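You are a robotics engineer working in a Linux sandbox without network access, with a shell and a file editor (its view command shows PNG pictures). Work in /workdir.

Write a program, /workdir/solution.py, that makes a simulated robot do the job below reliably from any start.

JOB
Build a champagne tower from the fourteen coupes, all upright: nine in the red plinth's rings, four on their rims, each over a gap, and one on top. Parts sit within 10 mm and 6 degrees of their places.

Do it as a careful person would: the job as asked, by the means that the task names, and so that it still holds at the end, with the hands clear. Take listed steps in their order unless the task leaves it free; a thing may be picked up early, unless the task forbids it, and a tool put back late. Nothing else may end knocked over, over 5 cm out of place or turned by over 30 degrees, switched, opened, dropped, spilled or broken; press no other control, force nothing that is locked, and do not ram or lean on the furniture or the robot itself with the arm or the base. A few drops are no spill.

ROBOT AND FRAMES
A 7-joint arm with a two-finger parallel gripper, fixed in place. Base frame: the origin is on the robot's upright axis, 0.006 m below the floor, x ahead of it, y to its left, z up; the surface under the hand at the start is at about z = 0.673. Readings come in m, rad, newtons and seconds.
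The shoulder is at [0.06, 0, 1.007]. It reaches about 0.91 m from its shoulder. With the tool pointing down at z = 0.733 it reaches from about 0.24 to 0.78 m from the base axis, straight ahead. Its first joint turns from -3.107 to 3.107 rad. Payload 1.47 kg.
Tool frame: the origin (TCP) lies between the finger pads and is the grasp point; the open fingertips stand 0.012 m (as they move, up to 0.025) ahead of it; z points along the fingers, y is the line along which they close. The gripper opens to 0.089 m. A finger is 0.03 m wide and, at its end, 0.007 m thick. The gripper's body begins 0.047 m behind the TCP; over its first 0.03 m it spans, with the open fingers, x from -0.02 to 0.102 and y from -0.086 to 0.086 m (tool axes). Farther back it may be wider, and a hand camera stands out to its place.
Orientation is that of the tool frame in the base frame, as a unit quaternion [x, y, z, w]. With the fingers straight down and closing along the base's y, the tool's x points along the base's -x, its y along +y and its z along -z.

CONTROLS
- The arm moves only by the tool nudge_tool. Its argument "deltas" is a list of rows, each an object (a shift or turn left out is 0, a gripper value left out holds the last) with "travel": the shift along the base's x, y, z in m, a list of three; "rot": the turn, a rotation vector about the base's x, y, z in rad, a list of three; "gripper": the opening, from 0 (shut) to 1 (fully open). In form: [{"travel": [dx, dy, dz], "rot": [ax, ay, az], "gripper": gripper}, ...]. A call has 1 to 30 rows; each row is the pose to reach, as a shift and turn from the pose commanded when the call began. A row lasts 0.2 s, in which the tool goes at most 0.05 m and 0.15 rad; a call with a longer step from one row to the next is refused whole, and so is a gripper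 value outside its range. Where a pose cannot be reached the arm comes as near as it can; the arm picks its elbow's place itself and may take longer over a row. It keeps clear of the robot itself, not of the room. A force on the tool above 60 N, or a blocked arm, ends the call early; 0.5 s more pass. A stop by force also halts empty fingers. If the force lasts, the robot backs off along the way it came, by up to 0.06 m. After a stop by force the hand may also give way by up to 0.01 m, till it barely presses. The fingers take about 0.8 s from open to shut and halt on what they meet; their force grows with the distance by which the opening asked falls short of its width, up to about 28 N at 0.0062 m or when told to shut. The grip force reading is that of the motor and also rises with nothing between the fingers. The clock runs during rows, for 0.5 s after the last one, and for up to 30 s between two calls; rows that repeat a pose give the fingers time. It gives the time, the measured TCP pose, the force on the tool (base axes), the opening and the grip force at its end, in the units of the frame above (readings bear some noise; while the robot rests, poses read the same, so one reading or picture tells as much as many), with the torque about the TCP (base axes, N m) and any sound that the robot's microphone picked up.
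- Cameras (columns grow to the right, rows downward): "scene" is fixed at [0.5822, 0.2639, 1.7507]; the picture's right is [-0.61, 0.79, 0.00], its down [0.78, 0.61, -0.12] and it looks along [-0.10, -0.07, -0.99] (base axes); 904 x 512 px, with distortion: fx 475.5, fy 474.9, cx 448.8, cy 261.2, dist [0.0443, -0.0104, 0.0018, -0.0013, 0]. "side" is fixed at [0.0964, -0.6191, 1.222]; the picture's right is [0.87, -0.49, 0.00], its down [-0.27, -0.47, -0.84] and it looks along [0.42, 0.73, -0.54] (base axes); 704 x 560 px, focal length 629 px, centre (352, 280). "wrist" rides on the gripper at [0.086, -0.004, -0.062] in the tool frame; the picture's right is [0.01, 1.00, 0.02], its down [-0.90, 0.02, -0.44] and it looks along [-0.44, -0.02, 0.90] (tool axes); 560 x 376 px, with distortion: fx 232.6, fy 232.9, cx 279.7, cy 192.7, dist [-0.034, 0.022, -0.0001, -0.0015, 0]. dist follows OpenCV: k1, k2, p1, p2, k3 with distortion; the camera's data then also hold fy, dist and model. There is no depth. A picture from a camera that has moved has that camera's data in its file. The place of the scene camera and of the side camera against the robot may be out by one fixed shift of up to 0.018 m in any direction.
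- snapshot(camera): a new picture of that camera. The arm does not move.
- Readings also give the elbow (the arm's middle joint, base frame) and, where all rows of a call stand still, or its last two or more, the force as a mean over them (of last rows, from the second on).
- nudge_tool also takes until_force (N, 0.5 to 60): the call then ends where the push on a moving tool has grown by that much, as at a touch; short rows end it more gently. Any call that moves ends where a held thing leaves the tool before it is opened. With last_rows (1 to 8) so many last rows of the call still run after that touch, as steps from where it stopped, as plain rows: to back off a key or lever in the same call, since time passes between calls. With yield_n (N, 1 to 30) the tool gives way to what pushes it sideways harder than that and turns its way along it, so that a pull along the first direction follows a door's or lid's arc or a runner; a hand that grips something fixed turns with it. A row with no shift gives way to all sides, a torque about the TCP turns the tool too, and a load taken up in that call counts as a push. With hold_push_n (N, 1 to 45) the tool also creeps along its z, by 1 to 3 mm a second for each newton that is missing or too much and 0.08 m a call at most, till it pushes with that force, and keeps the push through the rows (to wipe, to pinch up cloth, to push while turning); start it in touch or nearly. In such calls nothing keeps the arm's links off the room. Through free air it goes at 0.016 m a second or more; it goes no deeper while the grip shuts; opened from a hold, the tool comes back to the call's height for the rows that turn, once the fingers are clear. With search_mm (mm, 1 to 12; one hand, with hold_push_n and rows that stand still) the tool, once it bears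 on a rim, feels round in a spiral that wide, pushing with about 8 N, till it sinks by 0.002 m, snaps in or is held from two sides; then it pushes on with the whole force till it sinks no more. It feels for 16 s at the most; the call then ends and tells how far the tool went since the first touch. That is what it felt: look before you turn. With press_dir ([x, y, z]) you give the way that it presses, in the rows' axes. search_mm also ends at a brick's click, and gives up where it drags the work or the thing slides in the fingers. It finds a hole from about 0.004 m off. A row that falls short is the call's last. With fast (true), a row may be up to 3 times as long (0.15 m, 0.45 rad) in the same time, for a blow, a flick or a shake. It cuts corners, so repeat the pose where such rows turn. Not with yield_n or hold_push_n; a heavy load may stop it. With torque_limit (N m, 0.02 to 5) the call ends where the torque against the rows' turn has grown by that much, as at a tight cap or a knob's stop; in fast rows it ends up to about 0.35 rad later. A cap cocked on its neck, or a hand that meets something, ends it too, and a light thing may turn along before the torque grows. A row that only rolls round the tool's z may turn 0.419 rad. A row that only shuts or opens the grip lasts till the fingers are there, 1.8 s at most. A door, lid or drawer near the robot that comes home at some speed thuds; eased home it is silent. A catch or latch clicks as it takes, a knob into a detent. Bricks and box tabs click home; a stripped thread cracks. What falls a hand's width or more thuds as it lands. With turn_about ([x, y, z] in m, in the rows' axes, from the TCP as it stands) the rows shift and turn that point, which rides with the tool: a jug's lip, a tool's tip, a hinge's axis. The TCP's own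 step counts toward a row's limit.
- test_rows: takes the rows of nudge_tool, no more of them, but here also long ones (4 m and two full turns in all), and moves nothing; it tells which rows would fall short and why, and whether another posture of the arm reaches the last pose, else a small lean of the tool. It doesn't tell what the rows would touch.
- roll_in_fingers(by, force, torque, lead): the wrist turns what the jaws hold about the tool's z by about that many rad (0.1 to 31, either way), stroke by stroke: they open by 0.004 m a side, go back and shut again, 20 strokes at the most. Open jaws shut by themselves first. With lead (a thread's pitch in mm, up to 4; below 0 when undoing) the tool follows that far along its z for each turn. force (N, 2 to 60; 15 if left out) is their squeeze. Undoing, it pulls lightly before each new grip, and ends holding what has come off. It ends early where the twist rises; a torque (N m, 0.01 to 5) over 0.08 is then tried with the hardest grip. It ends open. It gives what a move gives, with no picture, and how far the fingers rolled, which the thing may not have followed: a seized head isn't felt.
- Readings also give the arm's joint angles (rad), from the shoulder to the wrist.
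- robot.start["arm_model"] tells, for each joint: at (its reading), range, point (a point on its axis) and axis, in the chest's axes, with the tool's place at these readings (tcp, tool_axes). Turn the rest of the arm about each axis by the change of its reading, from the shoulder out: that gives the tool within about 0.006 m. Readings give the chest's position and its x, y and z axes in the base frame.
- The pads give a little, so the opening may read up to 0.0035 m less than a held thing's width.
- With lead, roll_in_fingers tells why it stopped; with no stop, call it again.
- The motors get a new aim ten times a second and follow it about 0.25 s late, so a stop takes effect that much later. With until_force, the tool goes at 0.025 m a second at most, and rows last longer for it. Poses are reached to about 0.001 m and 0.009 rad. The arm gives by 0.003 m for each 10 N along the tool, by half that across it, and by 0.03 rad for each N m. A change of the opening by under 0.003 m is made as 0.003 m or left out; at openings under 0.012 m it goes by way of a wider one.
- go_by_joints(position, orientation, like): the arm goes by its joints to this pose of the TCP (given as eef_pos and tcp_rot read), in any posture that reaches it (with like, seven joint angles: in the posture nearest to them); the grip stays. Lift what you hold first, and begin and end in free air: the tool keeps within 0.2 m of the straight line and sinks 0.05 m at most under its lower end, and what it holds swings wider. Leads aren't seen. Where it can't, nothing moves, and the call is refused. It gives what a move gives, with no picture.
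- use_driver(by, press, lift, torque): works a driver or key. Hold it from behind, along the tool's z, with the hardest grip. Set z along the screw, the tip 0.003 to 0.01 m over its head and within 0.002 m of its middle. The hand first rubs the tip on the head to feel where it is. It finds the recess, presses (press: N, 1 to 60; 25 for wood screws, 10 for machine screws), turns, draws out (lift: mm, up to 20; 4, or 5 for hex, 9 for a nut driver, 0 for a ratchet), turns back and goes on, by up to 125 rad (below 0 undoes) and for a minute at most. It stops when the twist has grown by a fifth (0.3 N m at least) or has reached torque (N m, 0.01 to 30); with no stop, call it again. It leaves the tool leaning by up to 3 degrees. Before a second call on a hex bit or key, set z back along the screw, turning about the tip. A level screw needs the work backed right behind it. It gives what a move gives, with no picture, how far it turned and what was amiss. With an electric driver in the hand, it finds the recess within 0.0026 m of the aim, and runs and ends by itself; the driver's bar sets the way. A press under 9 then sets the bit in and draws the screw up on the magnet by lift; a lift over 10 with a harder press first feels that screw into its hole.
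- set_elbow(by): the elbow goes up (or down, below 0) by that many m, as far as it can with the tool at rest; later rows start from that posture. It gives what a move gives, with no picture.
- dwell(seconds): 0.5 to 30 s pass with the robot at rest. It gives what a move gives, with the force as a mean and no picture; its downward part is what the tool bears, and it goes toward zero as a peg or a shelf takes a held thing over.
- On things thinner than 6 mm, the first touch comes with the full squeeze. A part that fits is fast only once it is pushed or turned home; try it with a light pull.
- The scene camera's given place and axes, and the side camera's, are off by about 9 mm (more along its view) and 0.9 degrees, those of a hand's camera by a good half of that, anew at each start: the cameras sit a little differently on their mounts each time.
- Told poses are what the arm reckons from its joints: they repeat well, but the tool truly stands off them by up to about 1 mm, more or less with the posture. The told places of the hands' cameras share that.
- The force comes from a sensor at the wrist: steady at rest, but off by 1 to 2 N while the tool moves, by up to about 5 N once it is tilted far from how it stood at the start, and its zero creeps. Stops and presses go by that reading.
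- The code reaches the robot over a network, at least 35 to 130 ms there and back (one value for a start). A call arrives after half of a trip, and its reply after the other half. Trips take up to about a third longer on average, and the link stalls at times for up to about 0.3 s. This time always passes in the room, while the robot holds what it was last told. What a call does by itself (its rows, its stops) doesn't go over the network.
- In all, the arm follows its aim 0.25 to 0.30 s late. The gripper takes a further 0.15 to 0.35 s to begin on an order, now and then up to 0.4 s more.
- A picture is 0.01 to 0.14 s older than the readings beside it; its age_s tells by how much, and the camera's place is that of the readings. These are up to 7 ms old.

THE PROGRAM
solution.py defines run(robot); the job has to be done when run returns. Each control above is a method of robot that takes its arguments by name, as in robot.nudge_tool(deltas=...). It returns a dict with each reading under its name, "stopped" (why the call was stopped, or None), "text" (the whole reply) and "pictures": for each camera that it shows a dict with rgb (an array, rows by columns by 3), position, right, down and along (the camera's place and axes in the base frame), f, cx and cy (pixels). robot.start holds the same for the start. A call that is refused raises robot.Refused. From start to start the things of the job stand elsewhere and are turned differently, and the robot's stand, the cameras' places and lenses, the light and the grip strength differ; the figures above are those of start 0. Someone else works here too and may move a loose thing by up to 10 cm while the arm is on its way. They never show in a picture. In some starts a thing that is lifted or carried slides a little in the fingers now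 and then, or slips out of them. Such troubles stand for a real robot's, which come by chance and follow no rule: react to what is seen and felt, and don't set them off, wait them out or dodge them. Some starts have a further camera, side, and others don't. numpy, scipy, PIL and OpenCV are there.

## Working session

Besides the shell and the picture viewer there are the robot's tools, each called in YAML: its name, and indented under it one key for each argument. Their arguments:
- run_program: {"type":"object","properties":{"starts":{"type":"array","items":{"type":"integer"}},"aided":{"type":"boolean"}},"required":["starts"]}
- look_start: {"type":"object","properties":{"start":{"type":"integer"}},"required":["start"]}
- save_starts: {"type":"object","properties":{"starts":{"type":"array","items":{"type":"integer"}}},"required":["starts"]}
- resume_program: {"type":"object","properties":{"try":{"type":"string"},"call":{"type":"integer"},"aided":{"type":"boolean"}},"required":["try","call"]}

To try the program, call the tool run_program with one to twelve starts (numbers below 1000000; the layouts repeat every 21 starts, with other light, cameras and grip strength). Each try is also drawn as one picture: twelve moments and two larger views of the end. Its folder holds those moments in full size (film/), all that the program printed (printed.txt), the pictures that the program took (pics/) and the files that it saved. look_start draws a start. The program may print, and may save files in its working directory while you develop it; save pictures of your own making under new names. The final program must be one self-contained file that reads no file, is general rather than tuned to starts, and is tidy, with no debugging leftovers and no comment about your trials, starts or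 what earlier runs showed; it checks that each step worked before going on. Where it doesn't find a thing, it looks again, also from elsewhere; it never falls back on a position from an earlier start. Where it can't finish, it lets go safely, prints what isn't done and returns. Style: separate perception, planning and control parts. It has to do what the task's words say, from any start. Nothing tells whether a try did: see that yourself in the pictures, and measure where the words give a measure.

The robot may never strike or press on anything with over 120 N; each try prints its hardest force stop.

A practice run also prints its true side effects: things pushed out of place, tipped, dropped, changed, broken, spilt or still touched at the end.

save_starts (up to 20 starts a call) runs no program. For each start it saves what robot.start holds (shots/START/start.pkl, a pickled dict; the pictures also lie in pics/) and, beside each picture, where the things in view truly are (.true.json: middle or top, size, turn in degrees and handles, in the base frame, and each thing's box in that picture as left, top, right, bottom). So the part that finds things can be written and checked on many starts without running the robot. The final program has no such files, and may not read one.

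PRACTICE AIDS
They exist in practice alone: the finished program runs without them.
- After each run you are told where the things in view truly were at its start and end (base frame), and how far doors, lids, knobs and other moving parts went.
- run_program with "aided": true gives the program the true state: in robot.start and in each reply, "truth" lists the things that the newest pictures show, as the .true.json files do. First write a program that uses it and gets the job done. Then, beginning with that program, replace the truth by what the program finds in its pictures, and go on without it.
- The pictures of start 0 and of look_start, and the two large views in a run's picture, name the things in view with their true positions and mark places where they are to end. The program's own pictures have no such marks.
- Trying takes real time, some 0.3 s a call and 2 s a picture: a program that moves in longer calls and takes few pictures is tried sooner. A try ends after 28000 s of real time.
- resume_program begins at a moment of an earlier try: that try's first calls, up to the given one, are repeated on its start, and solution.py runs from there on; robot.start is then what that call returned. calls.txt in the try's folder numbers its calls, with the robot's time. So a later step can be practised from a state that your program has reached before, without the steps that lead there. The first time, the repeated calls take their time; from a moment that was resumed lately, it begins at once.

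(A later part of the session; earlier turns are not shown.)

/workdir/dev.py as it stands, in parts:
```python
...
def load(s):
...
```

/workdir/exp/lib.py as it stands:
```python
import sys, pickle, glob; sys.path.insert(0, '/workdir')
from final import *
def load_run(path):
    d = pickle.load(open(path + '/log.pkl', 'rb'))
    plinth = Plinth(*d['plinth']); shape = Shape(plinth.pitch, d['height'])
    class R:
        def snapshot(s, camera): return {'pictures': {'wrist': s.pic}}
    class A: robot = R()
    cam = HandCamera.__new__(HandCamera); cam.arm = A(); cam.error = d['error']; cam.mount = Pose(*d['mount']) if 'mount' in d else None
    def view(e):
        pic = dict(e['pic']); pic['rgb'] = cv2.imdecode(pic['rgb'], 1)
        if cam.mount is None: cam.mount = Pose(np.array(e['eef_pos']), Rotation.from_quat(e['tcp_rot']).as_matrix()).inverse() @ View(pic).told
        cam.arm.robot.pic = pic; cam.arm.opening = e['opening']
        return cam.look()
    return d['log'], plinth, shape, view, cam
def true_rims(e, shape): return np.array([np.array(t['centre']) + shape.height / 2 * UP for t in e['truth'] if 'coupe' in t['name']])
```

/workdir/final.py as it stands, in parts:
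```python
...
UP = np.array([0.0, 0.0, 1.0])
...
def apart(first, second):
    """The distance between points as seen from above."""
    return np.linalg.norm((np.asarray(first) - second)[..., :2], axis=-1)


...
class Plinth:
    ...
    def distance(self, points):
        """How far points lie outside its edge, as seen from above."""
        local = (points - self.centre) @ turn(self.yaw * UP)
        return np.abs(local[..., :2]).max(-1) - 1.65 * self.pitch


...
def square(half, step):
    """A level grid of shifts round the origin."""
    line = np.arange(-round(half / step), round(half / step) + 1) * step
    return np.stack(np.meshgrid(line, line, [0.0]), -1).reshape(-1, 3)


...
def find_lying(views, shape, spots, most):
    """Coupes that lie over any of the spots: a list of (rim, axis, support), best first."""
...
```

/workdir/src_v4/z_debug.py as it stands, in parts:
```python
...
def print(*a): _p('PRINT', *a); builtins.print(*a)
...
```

run_program:
  starts: [100,101,102,103,104,105,106,107,108,109,110,111]
  aided: false

```text
start 100: the program ran to its end; ended at 981 s after 708 calls; force stops 0; side effects: none; picture: runs/025_start100/film.png
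truly, at the start (base frame, m): red plinth middle [0.491, 0.184, 0.799], turned -48.0 degrees; champagne coupe middle [0.361, 0.324, 0.836], turned -58.0 degrees; champagne coupe middle [0.537, -0.045, 0.836], turned 139.0 degrees; champagne coupe middle [0.363, 0.064, 0.836], turned 132.0 degrees; champagne coupe middle [0.638, 0.048, 0.836], turned 128.0 degrees; champagne coupe middle [0.552, 0.383, 0.836], turned -175.0 degrees; champagne coupe middle [0.764, 0.279, 0.836], turned 73.0 degrees; champagne coupe middle [0.202, 0.365, 0.836], turned 76.0 degrees; champagne coupe middle [0.787, -0.097, 0.836], turned -147.0 degrees; champagne coupe middle [0.292, 0.535, 0.836], turned -67.0 degrees; champagne coupe middle [0.631, -0.151, 0.836], turned -10.0 degrees; champagne coupe middle [0.567, 0.488, 0.836], turned -106.0 degrees; champagne coupe middle [0.713, -0.04, 0.836], turned 10.0 degrees; champagne coupe middle [0.161, 0.521, 0.836], turned -150.0 degrees; champagne coupe middle [0.714, -0.283, 0.836], turned -61.0 degrees
truly, at the end (base frame, m): red plinth middle [0.491, 0.184, 0.799], turned -48.0 degrees; champagne coupe middle [0.387, 0.192, 0.851], turned -74.0 degrees; champagne coupe middle [0.545, 0.182, 0.942], turned 166.0 degrees; champagne coupe middle [0.485, 0.08, 0.851], turned 129.0 degrees; champagne coupe middle [0.442, 0.241, 0.851], turned 175.0 degrees; champagne coupe middle [0.54, 0.129, 0.851], turned 144.0 degrees; champagne coupe middle [0.594, 0.177, 0.851], turned 71.0 degrees; champagne coupe middle [0.491, 0.185, 1.032], turned 30.0 degrees; champagne coupe middle [0.546, 0.233, 0.851], turned -110.0 degrees; champagne coupe middle [0.49, 0.131, 0.942], turned -113.0 degrees; champagne coupe middle [0.494, 0.237,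 0.942], turned 30.0 degrees; champagne coupe middle [0.497, 0.291, 0.851], turned 154.0 degrees; champagne coupe middle [0.437, 0.137, 0.851], turned -27.0 degrees; champagne coupe middle [0.439, 0.188, 0.942], turned 157.0 degrees; champagne coupe middle [0.491, 0.185, 0.851], turned -104.0 degrees
The tower stands.

start 101: the program ran to its end; ended at 1042 s after 710 calls; force stops 0; side effects: none; picture: runs/025_start101/film.png
truly, at the start (base frame, m): red plinth middle [0.348, 0.322, 0.771], turned 46.0 degrees; champagne coupe middle [0.354, 0.634, 0.808], turned 50.0 degrees; champagne coupe middle [0.49, 0.117, 0.808], turned 154.0 degrees; champagne coupe middle [0.223, 0.457, 0.808], turned -40.0 degrees; champagne coupe middle [0.538, 0.504, 0.808], turned 101.0 degrees; champagne coupe middle [0.445, 0.555, 0.808], turned 151.0 degrees; champagne coupe middle [0.688, 0.17, 0.808], turned 126.0 degrees; champagne coupe middle [0.027, 0.484, 0.808], turned 166.0 degrees; champagne coupe middle [0.574, -0.031, 0.808], turned -33.0 degrees; champagne coupe middle [0.224, 0.722, 0.808], turned -126.0 degrees; champagne coupe middle [0.633, 0.063, 0.808], turned -29.0 degrees; champagne coupe middle [0.265, 0.573, 0.808], turned 4.0 degrees; champagne coupe middle [0.576, 0.224, 0.808], turned -58.0 degrees; champagne coupe middle [0.164, 0.632, 0.808], turned -25.0 degrees; champagne coupe middle [0.791, 0.014, 0.808], turned 2.0 degrees
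truly, at the end (base frame, m): red plinth middle [0.348, 0.322, 0.771], turned 46.0 degrees; champagne coupe middle [0.403, 0.379, 0.823], turned -115.0 degrees; champagne coupe middle [0.403, 0.323, 0.912], turned -180.0 degrees; champagne coupe middle [0.238, 0.322, 0.823], turned -47.0 degrees; champagne coupe middle [0.347, 0.433, 0.823], turned 21.0 degrees; champagne coupe middle [0.292, 0.377, 0.823], turned 75.0 degrees; champagne coupe middle [0.348, 0.378, 0.912], turned 125.0 degrees; champagne coupe middle [0.348, 0.322, 1.0], turned 122.0 degrees; champagne coupe middle [0.35, 0.267, 0.912], turned 13.0 degrees; champagne coupe middle [0.457, 0.324, 0.823], turned -167.0 degrees; champagne coupe middle [0.294, 0.322, 0.912], turned 9.0 degrees; champagne coupe middle [0.347, 0.323, 0.823], turned 44.0 degrees; champagne coupe middle [0.348, 0.213, 0.823], turned -44.0 degrees; champagne coupe middle [0.294, 0.268, 0.823], turned -25.0 degrees; champagne coupe middle [0.403, 0.269, 0.823], turned -49.0 degrees
Looking again: a coupe is not where it was.
The tower stands.

start 102: the program ran to its end; ended at 961 s after 684 calls; force stops 0; side effects: none; picture: runs/025_start102/film.png
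truly, at the start (base frame, m): red plinth middle [0.463, 0.01, 0.753], turned -84.0 degrees; champagne coupe middle [0.31, 0.322, 0.794], turned 178.0 degrees; champagne coupe middle [0.32, -0.211, 0.794], turned -76.0 degrees; champagne coupe middle [0.465, 0.244, 0.794], turned -81.0 degrees; champagne coupe middle [0.344, -0.516, 0.794], turned 130.0 degrees; champagne coupe middle [0.65, 0.4, 0.794], turned -50.0 degrees; champagne coupe middle [0.722, 0.003, 0.794], turned -19.0 degrees; champagne coupe middle [0.236, 0.057, 0.794], turned -90.0 degrees; champagne coupe middle [0.472, -0.217, 0.794], turned -83.0 degrees; champagne coupe middle [0.711, 0.189, 0.794], turned -92.0 degrees; champagne coupe middle [0.616, -0.262, 0.794], turned -97.0 degrees; champagne coupe middle [0.488, 0.375, 0.794], turned 172.0 degrees; champagne coupe middle [0.63, -0.363, 0.794], turned -73.0 degrees; champagne coupe middle [0.334, 0.549, 0.794], turned -180.0 degrees; champagne coupe middle [0.478, -0.492, 0.794], turned 174.0 degrees
truly, at the end (base frame, m): red plinth middle [0.463, 0.01, 0.753], turned -84.0 degrees; champagne coupe middle [0.463, 0.009, 1.008], turned 127.0 degrees; champagne coupe middle [0.51, -0.027, 0.909], turned -86.0 degrees; champagne coupe middle [0.363, 0.091, 0.81], turned -96.0 degrees; champagne coupe middle [0.413, 0.05, 0.909], turned -160.0 degrees; champagne coupe middle [0.554, 0.019, 0.81], turned 133.0 degrees; champagne coupe middle [0.562, -0.072, 0.81], turned -78.0 degrees; champagne coupe middle [0.472, -0.081, 0.81], turned 178.0 degrees; champagne coupe middle [0.38, -0.09, 0.81], turned -72.0 degrees; champagne coupe middle [0.544, 0.11, 0.81], turned -166.0 degrees; champagne coupe middle [0.462, 0.009, 0.81], turned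 -113.0 degrees; champagne coupe middle [0.372, 0.001, 0.81], turned 79.0 degrees; champagne coupe middle [0.454, 0.1, 0.81], turned 40.0 degrees; champagne coupe middle [0.422, -0.041, 0.909], turned 101.0 degrees; champagne coupe middle [0.503, 0.06, 0.909], turned -171.0 degrees
The tower stands.

start 103: the program ran to its end; ended at 885 s after 601 calls; force stops 0; side effects: none; picture: runs/025_start103/film.png
truly, at the start (base frame, m): red plinth middle [0.431, 0.109, 0.856], turned -47.0 degrees; champagne coupe middle [0.093, 0.234, 0.902], turned -39.0 degrees; champagne coupe middle [0.528, -0.144, 0.902], turned -154.0 degrees; champagne coupe middle [0.521, 0.408, 0.902], turned 139.0 degrees; champagne coupe middle [0.884, -0.064, 0.902], turned -81.0 degrees; champagne coupe middle [0.186, 0.174, 0.902], turned 46.0 degrees; champagne coupe middle [0.685, 0.0, 0.902], turned 129.0 degrees; champagne coupe middle [0.258, 0.316, 0.902], turned -153.0 degrees; champagne coupe middle [0.58, -0.275, 0.902], turned -141.0 degrees; champagne coupe middle [0.192, 0.526, 0.902], turned -53.0 degrees; champagne coupe middle [0.694, -0.188, 0.902], turned 130.0 degrees; champagne coupe middle [0.351, 0.46, 0.902], turned -169.0 degrees; champagne coupe middle [0.681, 0.216, 0.902], turned -170.0 degrees; champagne coupe middle [0.024, 0.409, 0.902], turned 140.0 degrees; champagne coupe middle [0.779, -0.265, 0.902], turned 94.0 degrees
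truly, at the end (base frame, m): red plinth middle [0.431, 0.109, 0.856], turned -47.0 degrees; champagne coupe middle [0.497, 0.106, 1.031], turned -105.0 degrees; champagne coupe middle [0.362, 0.044, 0.92], turned -118.0 degrees; champagne coupe middle [0.43, 0.109, 0.92], turned 35.0 degrees; champagne coupe middle [0.565, 0.104, 0.92], turned -73.0 degrees; champagne coupe middle [0.364, 0.178, 0.92], turned 64.0 degrees; champagne coupe middle [0.496, 0.039, 0.92], turned -137.0 degrees; champagne coupe middle [0.429, 0.042, 1.031], turned 154.0 degrees; champagne coupe middle [0.433, 0.176, 1.031], turned -127.0 degrees; champagne coupe middle [0.364, 0.111, 1.031], turned -107.0 degrees; champagne coupe middle [0.427, -0.025, 0.92], turned -179.0 degrees; champagne coupe middle [0.297, 0.113, 0.92], turned 162.0 degrees; champagne coupe middle [0.434, 0.242, 0.92], turned 176.0 degrees; champagne coupe middle [0.43, 0.109, 1.141], turned 63.0 degrees; champagne coupe middle [0.499, 0.172, 0.92], turned 135.0 degrees
The tower stands.

start 104: the program ran to its end; ended at 1057 s after 724 calls; force stops 0; side effects: none; picture: runs/025_start104/film.png
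truly, at the start (base frame, m): red plinth middle [0.451, 0.15, 0.678], turned 0.0 degrees; champagne coupe middle [0.361, 0.368, 0.716], turned -105.0 degrees; champagne coupe middle [0.333, -0.12, 0.716], turned -159.0 degrees; champagne coupe middle [0.669, 0.264, 0.716], turned 175.0 degrees; champagne coupe middle [0.442, -0.069, 0.716], turned -89.0 degrees; champagne coupe middle [0.485, 0.387, 0.716], turned -91.0 degrees; champagne coupe middle [0.639, -0.014, 0.716], turned 143.0 degrees; champagne coupe middle [0.486, 0.511, 0.716], turned 107.0 degrees; champagne coupe middle [0.325, -0.219, 0.716], turned 43.0 degrees; champagne coupe middle [0.341, 0.506, 0.716], turned -34.0 degrees; champagne coupe middle [0.58, -0.138, 0.716], turned -78.0 degrees; champagne coupe middle [0.689, 0.448, 0.716], turned -132.0 degrees; champagne coupe middle [0.697, 0.138, 0.716], turned -149.0 degrees; champagne coupe middle [0.347, 0.674, 0.716], turned 1.0 degrees; champagne coupe middle [0.458, -0.259, 0.716], turned 145.0 degrees
truly, at the end (base frame, m): red plinth middle [0.451, 0.15, 0.678], turned 0.0 degrees; champagne coupe middle [0.371, 0.152, 0.731], turned -91.0 degrees; champagne coupe middle [0.411, 0.11, 0.821], turned -76.0 degrees; champagne coupe middle [0.532, 0.15, 0.731], turned -138.0 degrees; champagne coupe middle [0.372, 0.07, 0.731], turned -68.0 degrees; champagne coupe middle [0.451, 0.15, 0.731], turned -114.0 degrees; champagne coupe middle [0.452, 0.07, 0.731], turned 154.0 degrees; champagne coupe middle [0.371, 0.23, 0.731], turned 44.0 degrees; champagne coupe middle [0.452, 0.151, 0.912], turned 105.0 degrees; champagne coupe middle [0.491, 0.11, 0.821], turned -81.0 degrees; champagne coupe middle [0.491, 0.187, 0.821], turned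 -42.0 degrees; champagne coupe middle [0.532, 0.23, 0.731], turned -149.0 degrees; champagne coupe middle [0.532, 0.07, 0.731], turned -115.0 degrees; champagne coupe middle [0.451, 0.23, 0.731], turned -124.0 degrees; champagne coupe middle [0.411, 0.191, 0.821], turned -151.0 degrees
Looking again: a move ended early (stopped in row 5: the held thing left the tool; the commanded pose is now the measured one).
The tower stands.

start 105: the program ran to its end; ended at 911 s after 653 calls; force stops 0; side effects: none; picture: runs/025_start105/film.png
truly, at the start (base frame, m): red plinth middle [0.541, 0.144, 0.681], turned -68.0 degrees; champagne coupe middle [0.367, 0.434, 0.721], turned 71.0 degrees; champagne coupe middle [0.333, -0.001, 0.721], turned 6.0 degrees; champagne coupe middle [0.663, 0.522, 0.721], turned 85.0 degrees; champagne coupe middle [0.348, -0.276, 0.721], turned 10.0 degrees; champagne coupe middle [0.562, 0.392, 0.721], turned 117.0 degrees; champagne coupe middle [0.554, -0.035, 0.721], turned -92.0 degrees; champagne coupe middle [0.411, 0.567, 0.721], turned -172.0 degrees; champagne coupe middle [0.343, -0.139, 0.721], turned -160.0 degrees; champagne coupe middle [0.351, 0.294, 0.721], turned 108.0 degrees; champagne coupe middle [0.442, -0.121, 0.721], turned 21.0 degrees; champagne coupe middle [0.696, 0.356, 0.721], turned 76.0 degrees; champagne coupe middle [0.765, -0.005, 0.721], turned 167.0 degrees; champagne coupe middle [0.537, 0.538, 0.721], turned 163.0 degrees; champagne coupe middle [0.468, -0.291, 0.721], turned -67.0 degrees
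truly, at the end (base frame, m): red plinth middle [0.541, 0.144, 0.681], turned -68.0 degrees; champagne coupe middle [0.562, 0.194, 0.831], turned 40.0 degrees; champagne coupe middle [0.5, 0.048, 0.736], turned 43.0 degrees; champagne coupe middle [0.64, 0.106, 0.736], turned 57.0 degrees; champagne coupe middle [0.492, 0.164, 0.831], turned 72.0 degrees; champagne coupe middle [0.54, 0.146, 0.736], turned 68.0 degrees; champagne coupe middle [0.512, 0.214, 0.736], turned -12.0 degrees; champagne coupe middle [0.444, 0.186, 0.736], turned 107.0 degrees; champagne coupe middle [0.54, 0.145, 0.926], turned -112.0 degrees; champagne coupe middle [0.472, 0.116, 0.736], turned 76.0 degrees; champagne coupe middle [0.59, 0.125, 0.831], turned 52.0 degrees; champagne coupe middle [0.581, 0.242, 0.736], turned 12.0 degrees; champagne coupe middle [0.609, 0.174, 0.736], turned 96.0 degrees; champagne coupe middle [0.569, 0.076, 0.736], turned 35.0 degrees; champagne coupe middle [0.521, 0.096, 0.831], turned -19.0 degrees
Looking again: a coupe is not where it was.
The tower stands.

start 106: the program ran to its end; ended at 1022 s after 685 calls; force stops 0; side effects: none; picture: runs/025_start106/film.png
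truly, at the start (base frame, m): red plinth middle [0.373, 0.244, 0.874], turned 124.0 degrees; champagne coupe middle [0.124, 0.305, 0.921], turned 170.0 degrees; champagne coupe middle [0.695, -0.051, 0.921], turned 3.0 degrees; champagne coupe middle [0.211, 0.422, 0.921], turned 32.0 degrees; champagne coupe middle [0.551, 0.083, 0.921], turned -71.0 degrees; champagne coupe middle [0.357, 0.516, 0.921], turned 153.0 degrees; champagne coupe middle [0.595, 0.422, 0.921], turned -99.0 degrees; champagne coupe middle [0.078, 0.434, 0.921], turned 40.0 degrees; champagne coupe middle [0.471, -0.059, 0.921], turned 43.0 degrees; champagne coupe middle [0.215, 0.673, 0.921], turned 110.0 degrees; champagne coupe middle [0.597, -0.084, 0.921], turned -132.0 degrees; champagne coupe middle [-0.066, 0.503, 0.921], turned 1.0 degrees; champagne coupe middle [0.77, 0.086, 0.921], turned 5.0 degrees; champagne coupe middle [0.008, 0.592, 0.921], turned -47.0 degrees; champagne coupe middle [0.685, 0.161, 0.921], turned 82.0 degrees
truly, at the end (base frame, m): red plinth middle [0.373, 0.244, 0.874], turned 124.0 degrees; champagne coupe middle [0.303, 0.196, 0.94], turned -180.0 degrees; champagne coupe middle [0.352, 0.125, 0.94], turned 39.0 degrees; champagne coupe middle [0.253, 0.268, 0.94], turned 16.0 degrees; champagne coupe middle [0.374, 0.243, 0.94], turned -102.0 degrees; champagne coupe middle [0.443, 0.294, 0.94], turned 122.0 degrees; champagne coupe middle [0.395, 0.363, 0.94], turned -86.0 degrees; champagne coupe middle [0.373, 0.245, 1.166], turned 1.0 degrees; champagne coupe middle [0.314, 0.255, 1.053], turned 97.0 degrees; champagne coupe middle [0.421, 0.172, 0.94], turned 57.0 degrees; champagne coupe middle [0.385, 0.304, 1.053], turned -89.0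 degrees; champagne coupe middle [0.364, 0.185, 1.053], turned -71.0 degrees; champagne coupe middle [0.492, 0.222, 0.94], turned 61.0 degrees; champagne coupe middle [0.434, 0.233, 1.053], turned -90.0 degrees; champagne coupe middle [0.324, 0.314, 0.94], turned 137.0 degrees
Leaving out a view: a move ended early (out of reach).
The tower stands.

start 107: the program ran to its end; ended at 978 s after 687 calls; force stops 0; side effects: none; picture: runs/025_start107/film.png
truly, at the start (base frame, m): red plinth middle [0.529, 0.39, 0.62], turned 114.0 degrees; champagne coupe middle [0.103, 0.337, 0.656], turned -119.0 degrees; champagne coupe middle [0.369, 0.098, 0.656], turned -122.0 degrees; champagne coupe middle [0.204, 0.385, 0.656], turned 34.0 degrees; champagne coupe middle [0.478, 0.147, 0.656], turned -33.0 degrees; champagne coupe middle [0.318, 0.452, 0.656], turned -16.0 degrees; champagne coupe middle [0.478, 0.003, 0.656], turned 95.0 degrees; champagne coupe middle [0.218, 0.244, 0.656], turned 173.0 degrees; champagne coupe middle [0.569, -0.093, 0.656], turned -176.0 degrees; champagne coupe middle [0.405, 0.61, 0.656], turned -47.0 degrees; champagne coupe middle [0.554, 0.096, 0.656], turned -51.0 degrees; champagne coupe middle [0.122, 0.637, 0.656], turned -34.0 degrees; champagne coupe middle [0.636, 0.147, 0.656], turned 71.0 degrees; champagne coupe middle [0.135, 0.5, 0.656], turned -127.0 degrees; champagne coupe middle [0.411, 0.242, 0.656], turned 151.0 degrees
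truly, at the end (base frame, m): red plinth middle [0.529, 0.39, 0.62], turned 114.0 degrees; champagne coupe middle [0.512, 0.343, 0.758], turned -167.0 degrees; champagne coupe middle [0.529, 0.391, 0.846], turned -95.0 degrees; champagne coupe middle [0.576, 0.372, 0.758], turned -24.0 degrees; champagne coupe middle [0.529, 0.389, 0.671], turned -7.0 degrees; champagne coupe middle [0.624, 0.355, 0.671], turned -95.0 degrees; champagne coupe middle [0.545, 0.437, 0.758], turned -170.0 degrees; champagne coupe middle [0.481, 0.408, 0.758], turned 165.0 degrees; champagne coupe middle [0.464, 0.361, 0.671], turned -122.0 degrees; champagne coupe middle [0.563, 0.483, 0.671], turned -63.0 degrees; champagne coupe middle [0.434, 0.426, 0.671], turned -12.0 degrees; champagne coupe middle [0.559, 0.326, 0.671], turned -55.0 degrees; champagne coupe middle [0.498, 0.453, 0.671], turned 133.0 degrees; champagne coupe middle [0.495, 0.296, 0.671], turned -176.0 degrees; champagne coupe middle [0.592, 0.42, 0.671], turned -140.0 degrees
The tower stands.

start 108: the program ran to its end; ended at 936 s after 656 calls; force stops 0; side effects: none; picture: runs/025_start108/film.png
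truly, at the start (base frame, m): red plinth middle [0.659, 0.19, 0.699], turned 79.0 degrees; champagne coupe middle [0.396, 0.72, 0.74], turned 22.0 degrees; champagne coupe middle [0.441, 0.131, 0.74], turned -107.0 degrees; champagne coupe middle [0.722, 0.46, 0.74], turned -40.0 degrees; champagne coupe middle [0.428, -0.163, 0.74], turned 99.0 degrees; champagne coupe middle [0.593, 0.649, 0.74], turned -157.0 degrees; champagne coupe middle [0.606, -0.245, 0.74], turned -116.0 degrees; champagne coupe middle [0.4, 0.295, 0.74], turned -39.0 degrees; champagne coupe middle [0.403, -0.061, 0.74], turned -70.0 degrees; champagne coupe middle [0.471, 0.572, 0.74], turned 79.0 degrees; champagne coupe middle [0.524, -0.042, 0.74], turned -99.0 degrees; champagne coupe middle [0.565, 0.441, 0.74], turned -86.0 degrees; champagne coupe middle [0.645, -0.067, 0.74], turned -7.0 degrees; champagne coupe middle [0.356, 0.549, 0.74], turned -70.0 degrees; champagne coupe middle [0.473, -0.32, 0.74], turned 22.0 degrees
truly, at the end (base frame, m): red plinth middle [0.659, 0.19, 0.699], turned 79.0 degrees; champagne coupe middle [0.676, 0.278, 0.756], turned -21.0 degrees; champagne coupe middle [0.588, 0.296, 0.756], turned -97.0 degrees; champagne coupe middle [0.764, 0.262, 0.756], turned -55.0 degrees; champagne coupe middle [0.606, 0.155, 0.854], turned 138.0 degrees; champagne coupe middle [0.747, 0.173, 0.756], turned 168.0 degrees; champagne coupe middle [0.694, 0.138, 0.854], turned -18.0 degrees; champagne coupe middle [0.553, 0.12, 0.756], turned -69.0 degrees; champagne coupe middle [0.659, 0.191, 0.951], turned -3.0 degrees; champagne coupe middle [0.73, 0.086, 0.756], turned 62.0 degrees; champagne coupe middle [0.571, 0.208, 0.756], turned -71.0 degrees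; champagne coupe middle [0.658, 0.191, 0.756], turned -80.0 degrees; champagne coupe middle [0.641, 0.102, 0.756], turned 9.0 degrees; champagne coupe middle [0.711, 0.226, 0.854], turned -73.0 degrees; champagne coupe middle [0.623, 0.243, 0.854], turned 104.0 degrees
The tower stands.

start 109: the program ran to its end; ended at 1030 s after 668 calls; force stops 0; side effects: none; picture: runs/025_start109/film.png
truly, at the start (base frame, m): red plinth middle [0.473, 0.257, 0.784], turned -79.0 degrees; champagne coupe middle [0.241, 0.379, 0.829], turned -170.0 degrees; champagne coupe middle [0.497, -0.219, 0.829], turned -39.0 degrees; champagne coupe middle [0.364, 0.462, 0.829], turned -51.0 degrees; champagne coupe middle [0.44, 0.063, 0.829], turned -122.0 degrees; champagne coupe middle [0.673, 0.414, 0.829], turned -129.0 degrees; champagne coupe middle [0.677, 0.203, 0.829], turned 139.0 degrees; champagne coupe middle [0.298, 0.6, 0.829], turned -19.0 degrees; champagne coupe middle [0.325, 0.044, 0.829], turned -165.0 degrees; champagne coupe middle [0.429, 0.602, 0.829], turned 166.0 degrees; champagne coupe middle [0.582, 0.086, 0.829], turned 73.0 degrees; champagne coupe middle [0.639, 0.533, 0.829], turned 17.0 degrees; champagne coupe middle [0.68, 0.043, 0.829], turned 84.0 degrees; champagne coupe middle [0.488, 0.713, 0.829], turned 146.0 degrees; champagne coupe middle [0.334, -0.119, 0.829], turned -165.0 degrees
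truly, at the end (base frame, m): red plinth middle [0.473, 0.257, 0.784], turned -79.0 degrees; champagne coupe middle [0.518, 0.227, 0.955], turned 161.0 degrees; champagne coupe middle [0.444, 0.212, 0.955], turned 15.0 degrees; champagne coupe middle [0.384, 0.318, 0.847], turned -59.0 degrees; champagne coupe middle [0.399, 0.242, 0.847], turned -96.0 degrees; champagne coupe middle [0.563, 0.197, 0.847], turned -143.0 degrees; champagne coupe middle [0.474, 0.256, 0.847], turned -149.0 degrees; champagne coupe middle [0.427, 0.287, 0.955], turned -116.0 degrees; champagne coupe middle [0.504, 0.301, 0.955], turned -140.0 degrees; champagne coupe middle [0.457, 0.332, 0.847], turned 56.0 degrees; champagne coupe middle [0.489, 0.181, 0.847], turned 86.0 degrees; champagne coupe middle [0.549, 0.272, 0.847], turned 33.0 degrees; champagne coupe middle [0.413, 0.167, 0.847], turned 132.0 degrees; champagne coupe middle [0.535, 0.347, 0.847], turned 114.0 degrees; champagne coupe middle [0.472, 0.257, 1.064], turned -109.0 degrees
The tower stands.

start 110: the program ran to its end; ended at 968 s after 644 calls; force stops 0; side effects: none; picture: runs/025_start110/film.png
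truly, at the start (base frame, m): red plinth middle [0.609, 0.253, 0.832], turned 98.0 degrees; champagne coupe middle [0.431, 0.562, 0.877], turned -109.0 degrees; champagne coupe middle [0.365, 0.084, 0.877], turned 165.0 degrees; champagne coupe middle [0.384, 0.379, 0.877], turned 136.0 degrees; champagne coupe middle [0.691, 0.036, 0.877], turned 110.0 degrees; champagne coupe middle [0.588, 0.483, 0.877], turned -162.0 degrees; champagne coupe middle [0.583, -0.003, 0.877], turned -68.0 degrees; champagne coupe middle [0.274, 0.261, 0.877], turned 89.0 degrees; champagne coupe middle [0.313, -0.133, 0.877], turned 22.0 degrees; champagne coupe middle [0.254, 0.596, 0.877], turned 18.0 degrees; champagne coupe middle [0.446, -0.148, 0.877], turned 78.0 degrees; champagne coupe middle [0.578, 0.602, 0.877], turned -77.0 degrees; champagne coupe middle [0.728, -0.119, 0.877], turned -167.0 degrees; champagne coupe middle [0.31, 0.724, 0.877], turned -87.0 degrees; champagne coupe middle [0.362, -0.332, 0.877], turned 83.0 degrees
truly, at the end (base frame, m): red plinth middle [0.609, 0.253, 0.832], turned 98.0 degrees; champagne coupe middle [0.622, 0.164, 0.895], turned -112.0 degrees; champagne coupe middle [0.61, 0.253, 1.108], turned 154.0 degrees; champagne coupe middle [0.521, 0.243, 0.895], turned 154.0 degrees; champagne coupe middle [0.599, 0.341, 0.895], turned 135.0 degrees; champagne coupe middle [0.71, 0.177, 0.895], turned -179.0 degrees; champagne coupe middle [0.511, 0.33, 0.895], turned -27.0 degrees; champagne coupe middle [0.572, 0.203, 1.001], turned 150.0 degrees; champagne coupe middle [0.66, 0.215, 1.001], turned 24.0 degrees; champagne coupe middle [0.533, 0.153, 0.895], turned 23.0 degrees; champagne coupe middle [0.56, 0.291, 1.001],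 turned 150.0 degrees; champagne coupe middle [0.687, 0.354, 0.895], turned -97.0 degrees; champagne coupe middle [0.609, 0.256, 0.895], turned -91.0 degrees; champagne coupe middle [0.699, 0.264, 0.895], turned -135.0 degrees; champagne coupe middle [0.648, 0.303, 1.001], turned 177.0 degrees
Looking again: a coupe is not where it was.
The tower stands.

start 111: the program ran to its end; ended at 936 s after 627 calls; force stops 0; side effects: none; picture: runs/025_start111/film.png
truly, at the start (base frame, m): red plinth middle [0.507, 0.171, 0.71], turned -87.0 degrees; champagne coupe middle [0.287, 0.072, 0.75], turned 67.0 degrees; champagne coupe middle [0.351, -0.053, 0.75], turned 61.0 degrees; champagne coupe middle [0.438, 0.4, 0.75], turned -147.0 degrees; champagne coupe middle [0.464, -0.104, 0.75], turned -93.0 degrees; champagne coupe middle [0.696, 0.327, 0.75], turned -12.0 degrees; champagne coupe middle [0.704, 0.062, 0.75], turned -149.0 degrees; champagne coupe middle [0.333, 0.349, 0.75], turned -30.0 degrees; champagne coupe middle [0.35, -0.178, 0.75], turned 66.0 degrees; champagne coupe middle [0.424, 0.527, 0.75], turned -100.0 degrees; champagne coupe middle [0.515, -0.304, 0.75], turned -164.0 degrees; champagne coupe middle [0.641, 0.429, 0.75], turned -122.0 degrees; champagne coupe middle [0.61, -0.125, 0.75], turned 125.0 degrees; champagne coupe middle [0.378, 0.681, 0.75], turned 16.0 degrees; champagne coupe middle [0.39, -0.315, 0.75], turned -175.0 degrees
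truly, at the end (base frame, m): red plinth middle [0.507, 0.171, 0.71], turned -87.0 degrees; champagne coupe middle [0.512, 0.087, 0.765], turned -10.0 degrees; champagne coupe middle [0.551, 0.131, 0.86], turned 85.0 degrees; champagne coupe middle [0.507, 0.17, 0.765], turned -172.0 degrees; champagne coupe middle [0.546, 0.216, 0.86], turned -54.0 degrees; champagne coupe middle [0.585, 0.26, 0.765], turned -102.0 degrees; champagne coupe middle [0.503, 0.254, 0.765], turned -86.0 degrees; champagne coupe middle [0.418, 0.25, 0.765], turned -46.0 degrees; champagne coupe middle [0.507, 0.171, 0.954], turned 119.0 degrees; champagne coupe middle [0.423, 0.165, 0.765], turned -101.0 degrees; champagne coupe middle [0.463, 0.211, 0.86], turned -101.0 degrees; champagne coupe middle [0.591, 0.175, 0.765], turned -50.0 degrees; champagne coupe middle [0.428, 0.082, 0.765], turned 149.0 degrees; champagne coupe middle [0.595, 0.092, 0.765], turned -40.0 degrees; champagne coupe middle [0.468, 0.126, 0.86], turned -115.0 degrees
The tower stands.
```

```bash
cd /workdir; cmp final.py solution.py && echo same; ls runs | tail -13; ls runs/025_start104 runs/025_start104/film; cp -r src src_v4; cp solution.py solution_v4.py; cat runs/025_start104/printed.txt; head -5 runs/025_start104/calls.txt
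```

```text
same
024_start9
025_start100
025_start101
025_start102
025_start103
025_start104
025_start105
025_start106
025_start107
025_start108
025_start109
025_start110
025_start111
runs/025_start104:
calls.txt
film
film.png
pics
printed.txt
solution.py

runs/025_start104/film:
00_0s.png
01_34s.png
02_90s.png
03_131s.png
04_190s.png
05_265s.png
06_333s.png
07_457s.png
08_628s.png
09_776s.png
10_911s.png
11_1057s.png
Looking again: a move ended early (stopped in row 5: the held thing left the tool; the commanded pose is now the measured one).
The tower stands.
1 2.1 s go_by_joints
2 3.2 s dwell
3 3.3 s snapshot
4 4.6 s go_by_joints
5 5.7 s dwell
```

View /workdir/runs/025_start104/film.png

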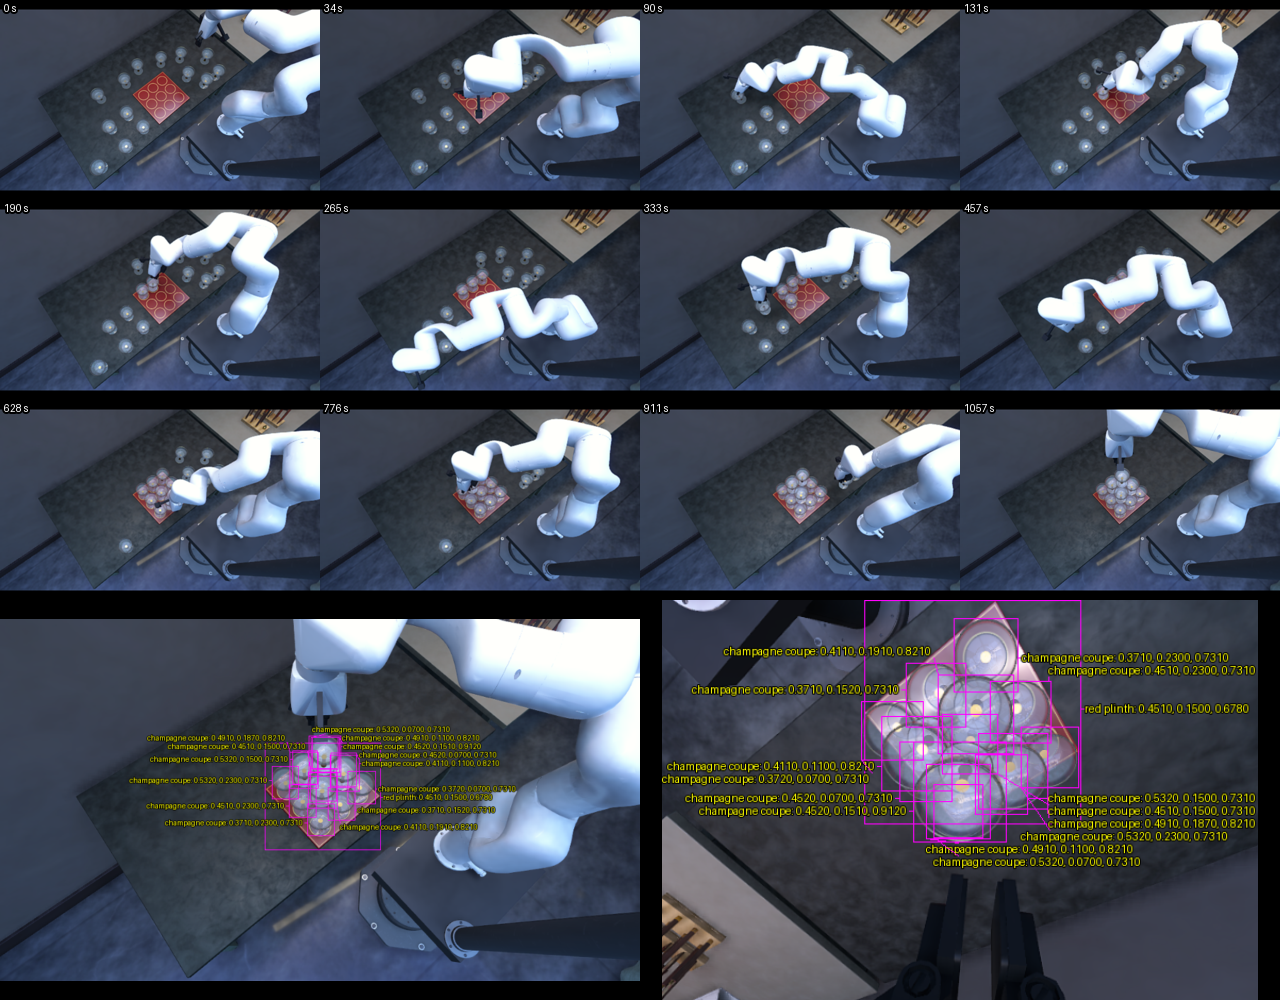

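```bash
cd /workdir; cat > exp/verify.py <<'E'
"""stdin: one line per try: start | plinth x y z yaw | 14 x (x y z), all in mm. Pitch and height come from the saved truth."""
import sys, glob, json, numpy as np
from scipy.optimize import linear_sum_assignment
for line in sys.stdin:
    if not line.strip(): continue
    s, p, c = line.split('|'); s = int(s); p = np.array(p.split(), float); c = np.array(c.replace(',', ' ').split(), float).reshape(14, 3)
    tr = json.load(open(sorted(glob.glob(f'/workdir/shots/{s}/**/*scene*.true.json', recursive=True))[0]))
    tr = tr if isinstance(tr, list) else next(v for v in tr.values() if isinstance(v, list))
    pl = next(t for t in tr if 'plinth' in t['name']); H = 1000 * next(t for t in tr if 'coupe' in t['name'])['size'][2]; pitch = 303 * pl['size'][0]
    goals = []
    for tier in range(3):
        for i in range(3 - tier):
            for j in range(3 - tier):
                z = (complex(i, j) - (2 - tier) * (.5 + .5j)) * pitch * np.exp(1j * np.radians(p[3]))
                goals.append([p[0] + z.real, p[1] + z.imag, p[2] + 500 * pl['size'][2] + (tier + .5) * H])
    d = np.linalg.norm(np.array(goals)[:, None] - c, axis=2); a, b = linear_sum_assignment(d)
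    print(s, 'worst %.1f mm' % d[a, b].max(), 'height error max %.1f' % np.abs(np.array(goals)[a, 2] - c[b, 2]).max(), np.round(d[a, b]).astype(int))
E
ls shots | head -50 | tr '\n' ' '; ls -R shots/0 | head -20
```

```text
0 1 10 11 12 13 14 15 16 17 18 19 2 20 21 22 23 24 25 26 27 28 29 3 30 31 32 33 34 35 36 37 38 39 4 5 6 7 8 9 shots/0:
pics
start.pkl

shots/0/pics:
000_scene.json
000_scene.png
000_scene.true.json
000_side.json
000_side.png
000_side.true.json
000_wrist.json
000_wrist.png
000_wrist.true.json
```

save_starts:
  starts: [100,101,102,103,104,105,106,107,108,109,110,111]

```text
shots/100: start.pkl, pics/000_scene.true.json, pics/000_wrist.true.json, pics/000_side.true.json
shots/101: start.pkl, pics/000_scene.true.json, pics/000_wrist.true.json, pics/000_side.true.json
shots/102: start.pkl, pics/000_scene.true.json, pics/000_wrist.true.json, pics/000_side.true.json
shots/103: start.pkl, pics/000_scene.true.json, pics/000_wrist.true.json, pics/000_side.true.json
shots/104: start.pkl, pics/000_scene.true.json, pics/000_wrist.true.json, pics/000_side.true.json
shots/105: start.pkl, pics/000_scene.true.json, pics/000_wrist.true.json, pics/000_side.true.json
shots/106: start.pkl, pics/000_scene.true.json, pics/000_wrist.true.json, pics/000_side.true.json
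shots/107: start.pkl, pics/000_scene.true.json, pics/000_wrist.true.json, pics/000_side.true.json
shots/108: start.pkl, pics/000_scene.true.json, pics/000_wrist.true.json, pics/000_side.true.json
shots/109: start.pkl, pics/000_scene.true.json, pics/000_wrist.true.json, pics/000_side.true.json
shots/110: start.pkl, pics/000_scene.true.json, pics/000_wrist.true.json, pics/000_side.true.json
shots/111: start.pkl, pics/000_scene.true.json, pics/000_wrist.true.json, pics/000_side.true.json
```

```bash
cd /workdir; python3 exp/verify.py <<'E'
100|491 184 799 -48|387 192 851,545 182 942,485 80 851,442 241 851,540 129 851,594 177 851,491 185 1032,546 233 851,490 131 942,494 237 942,497 291 851,437 137 851,439 188 942,491 185 851
101|348 322 771 46|403 379 823,403 323 912,238 322 823,347 433 823,292 377 823,348 378 912,348 322 1000,350 267 912,457 324 823,294 322 912,347 323 823,348 213 823,294 268 823,403 269 823
102|463 10 753 -84|463 9 1008,510 -27 909,363 91 810,413 50 909,554 19 810,562 -72 810,472 -81 810,380 -90 810,544 110 810,462 9 810,372 1 810,454 100 810,422 -41 909,503 60 909
103|431 109 856 -47|497 106 1031,362 44 920,430 109 920,565 104 920,364 178 920,496 39 920,429 42 1031,433 176 1031,364 111 1031,427 -25 920,297 113 920,434 242 920,430 109 1141,499 172 920
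104|451 150 678 0|371 152 731,411 110 821,532 150 731,372 70 731,451 150 731,452 70 731,371 230 731,452 151 912,491 110 821,491 187 821,532 230 731,532 70 731,451 230 731,411 191 821
105|541 144 681 -68|562 194 831,500 48 736,640 106 736,492 164 831,540 146 736,512 214 736,444 186 736,540 145 926,472 116 736,590 125 831,581 242 736,609 174 736,569 76 736,521 96 831
106|373 244 874 124|303 196 940,352 125 940,253 268 940,374 243 940,443 294 940,395 363 940,373 245 1166,314 255 1053,421 172 940,385 304 1053,364 185 1053,492 222 940,434 233 1053,324 314 940
107|529 390 620 114|512 343 758,529 391 846,576 372 758,529 389 671,624 355 671,545 437 758,481 408 758,464 361 671,563 483 671,434 426 671,559 326 671,498 453 671,495 296 671,592 420 671
108|659 190 699 79|676 278 756,588 296 756,764 262 756,606 155 854,747 173 756,694 138 854,553 120 756,659 191 951,730 86 756,571 208 756,658 191 756,641 102 756,711 226 854,623 243 854
109|473 257 784 -79|518 227 955,444 212 955,384 318 847,399 242 847,563 197 847,474 256 847,427 287 955,504 301 955,457 332 847,489 181 847,549 272 847,413 167 847,535 347 847,472 257 1064
110|609 253 832 98|622 164 895,610 253 1108,521 243 895,599 341 895,710 177 895,511 330 895,572 203 1001,660 215 1001,533 153 895,560 291 1001,687 354 895,609 256 895,699 264 895,648 303 1001
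111|507 171 710 -87|512 87 765,551 131 860,507 170 765,546 216 860,585 260 765,503 254 765,418 250 765,507 171 954,423 165 765,463 211 860,591 175 765,428 82 765,595 92 765,468 126 860
E
cat > exp/l1.py <<'E'
import sys, time; sys.path.insert(0, '/workdir/exp')
from lib import *
for run in sys.argv[1:]:
    log, plinth, shape, view, cam = load_run(run)
    n0 = int([l for l in open(run + '/out.txt') if 'SURVEY' in l][0].split()[0])
    es = [e for e in log if e['n'] > n0]; views = [view(e) for e in es]
    T = {}
    for e in es:
        for t in e['truth']:
            if 'coupe' in t['name']: T[tuple(np.round(t['centre'][:2], 2))] = t
    print(run, len(views), shape, 'table', plinth.centre[2] - shape.plinth_height)
    for t in T.values():
        if t['tilt'] > 10: print('   true', {k: v for k, v in t.items() if k not in ('name', 'box')})
    stand = [np.array(t['centre']) for t in T.values() if t['tilt'] < 10]
    spots = plinth.centre - shape.plinth_height * UP + square(0.85, 0.008)
    spots = spots[(apart(spots, plinth.centre) < 0.85) & (apart(spots, [0.06, 0, 0]) < 1.0) & (plinth.distance(spots) > 0)]
    for s in stand: spots = spots[apart(spots, s) > shape.radius]
    t0 = time.time()
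    for rim, axis, sup in find_lying(views, shape, spots, 6): print('   found', np.round(rim - shape.height / 2 * axis, 4), np.round(axis, 2), round(sup, 2))
    print('   time', time.time() - t0)
E
nproc; for s in 10 4 9 12; do python3 exp/l1.py runs/024_start$s > /tmp/l$s.txt 2>&1 & done; wait; cat /tmp/l10.txt /tmp/l4.txt /tmp/l9.txt /tmp/l12.txt
```

```text
100 worst 3.9 mm height error max 0.5 [3 3 4 2 1 1 1 1 2 1 2 2 3 1]
101 worst 3.2 mm height error max 1.0 [2 1 3 0 1 2 1 3 3 1 1 1 2 1]
102 worst 3.7 mm height error max 0.5 [2 1 2 2 2 2 4 2 2 1 1 2 4 1]
103 worst 4.2 mm height error max 1.0 [3 4 3 2 1 0 3 3 3 2 2 2 1 1]
104 worst 2.8 mm height error max 1.0 [1 2 1 1 0 1 2 2 2 1 2 1 3 2]
105 worst 4.9 mm height error max 0.5 [3 3 3 2 2 3 2 1 5 2 3 1 2 2]
106 worst 2.5 mm height error max 0.0 [1 1 2 2 1 1 1 2 2 2 2 1 0 1]
107 worst 2.7 mm height error max 1.0 [2 1 2 2 1 1 2 3 2 1 1 2 2 1]
108 worst 3.0 mm height error max 1.5 [2 2 3 2 2 2 3 2 3 2 2 2 2 2]
109 worst 3.6 mm height error max 1.5 [2 2 4 1 2 3 2 3 2 3 2 2 2 2]
110 worst 4.5 mm height error max 0.5 [3 3 2 4 3 3 4 3 3 2 1 2 1 1]
111 worst 3.0 mm height error max 1.0 [3 1 3 3 1 2 3 2 2 2 2 2 2 1]
2
runs/024_start10 32 Shape(pitch=np.float64(0.06955454047975015), height=np.float64(0.09400000000000001)) table 0.7341129625009554
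   true {'centre': [0.345, -0.078, 0.765], 'size': [0.068, 0.066, 0.094], 'yaw': -80.0, 'tilt': 86, 'foot_top_z': [0.726, 0.804]}
   true {'centre': [0.642, -0.326, 0.764], 'size': [0.068, 0.066, 0.094], 'yaw': 112.0, 'tilt': 86, 'foot_top_z': [0.728, 0.8]}
   true {'centre': [0.339, -0.395, 0.765], 'size': [0.068, 0.066, 0.094], 'yaw': -48.0, 'tilt': 86, 'foot_top_z': [0.724, 0.805]}
   found [ 0.3452 -0.0788  0.7658] [0.39 0.92 0.06] 0.28
   found [-0.2033  0.0853  0.7825] [-0.13  0.99 -0.  ] 0.24
   found [-0.183   0.1817  0.7395] [ 0.13 -0.99  0.01] 0.22
   found [0.6892 0.0165 0.7805] [-0.97 -0.17 -0.15] 0.2
   found [-0.1374  0.1438  0.7568] [0.77 0.59 0.22] 0.18
   time 172.96001029014587
runs/024_start4 24 Shape(pitch=np.float64(0.07490570847896666), height=np.float64(0.10900000000000003)) table 0.7740140189053472
   true {'centre': [0.047, 0.5, 0.023], 'size': [0.073, 0.071, 0.109], 'yaw': -47.0, 'tilt': 86, 'foot_top_z': [-0.027, 0.074]}
   true {'centre': [0.762, 0.36, 0.807], 'size': [0.073, 0.071, 0.109], 'yaw': -121.0, 'tilt': 86, 'foot_top_z': [0.765, 0.85]}
   true {'centre': [7.437, 3.785, -60.063], 'size': [0.073, 0.071, 0.109], 'yaw': -19.0, 'tilt': 172, 'foot_top_z': [-60.122, -60.004]}
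   found [ 0.5295 -0.5792  0.82  ] [0.98 0.22 0.02] 0.51
   found [0.7618 0.3605 0.8075] [ 0.86 -0.51  0.06] 0.45
   found [-0.0281 -0.3628  0.8191] [ 0.49 -0.87 -0.  ] 0.32
   found [-0.2414  0.1855  0.8156] [ 0.46 -0.89 -0.  ] 0.32
   found [-0.2161  0.1279  0.7986] [-0.1   1.   -0.01] 0.3
   time 150.3321807384491
runs/024_start9 24 Shape(pitch=np.float64(0.08764240678101176), height=np.float64(0.09150000000000001)) table 0.758754293755526
   true {'centre': [-0.661, 1.11, 0.029], 'size': [0.086, 0.084, 0.091], 'yaw': 99.0, 'tilt': 84, 'foot_top_z': [-0.034, 0.092]}
   true {'centre': [0.771, 0.205, 0.798], 'size': [0.086, 0.084, 0.091], 'yaw': -138.0, 'tilt': 84, 'foot_top_z': [0.746, 0.849]}
   true {'centre': [0.51, 0.328, 0.798], 'size': [0.086, 0.084, 0.091], 'yaw': 102.0, 'tilt': 84, 'foot_top_z': [0.734, 0.862]}
   found [0.5101 0.3268 0.7964] [-0.99 -0.12  0.1 ] 0.31
   found [0.7699 0.2049 0.7976] [ 0.03 -0.99  0.1 ] 0.3
   found [-0.1768  0.0721  0.7744] [-0.29  0.96 -0.01] 0.26
   found [-0.1994  0.1599  0.7815] [ 0.3  -0.95 -0.  ] 0.25
   found [-0.2587  0.141   0.8065] [ 0.3  -0.95  0.  ] 0.23
   time 155.1514551639557
runs/024_start12 24 Shape(pitch=np.float64(0.08460079803397848), height=np.float64(0.11600000000000003)) table 0.8283164396473169
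   true {'centre': [0.18, 0.41, 0.866], 'size': [0.082, 0.08, 0.115], 'yaw': -115.0, 'tilt': 86, 'foot_top_z': [0.805, 0.928]}
   true {'centre': [0.764, -0.173, 0.866], 'size': [0.082, 0.08, 0.115], 'yaw': 7.0, 'tilt': 86, 'foot_top_z': [0.807, 0.926]}
   found [0.179  0.4116 0.8676] [-0.87  0.49  0.07] 0.43
   found [ 0.7652 -0.1713  0.8673] [ 0.16 -0.98  0.06] 0.4
   found [ 0.4613 -0.6657  0.8749] [-1.    0.05  0.05] 0.34
   found [-0.2754  0.1069  0.8545] [ 0.5  -0.86 -0.  ] 0.26
   found [ 0.2946 -0.403   0.8827] [0.66 0.75 0.07] 0.26
   time 156.56436443328857
```

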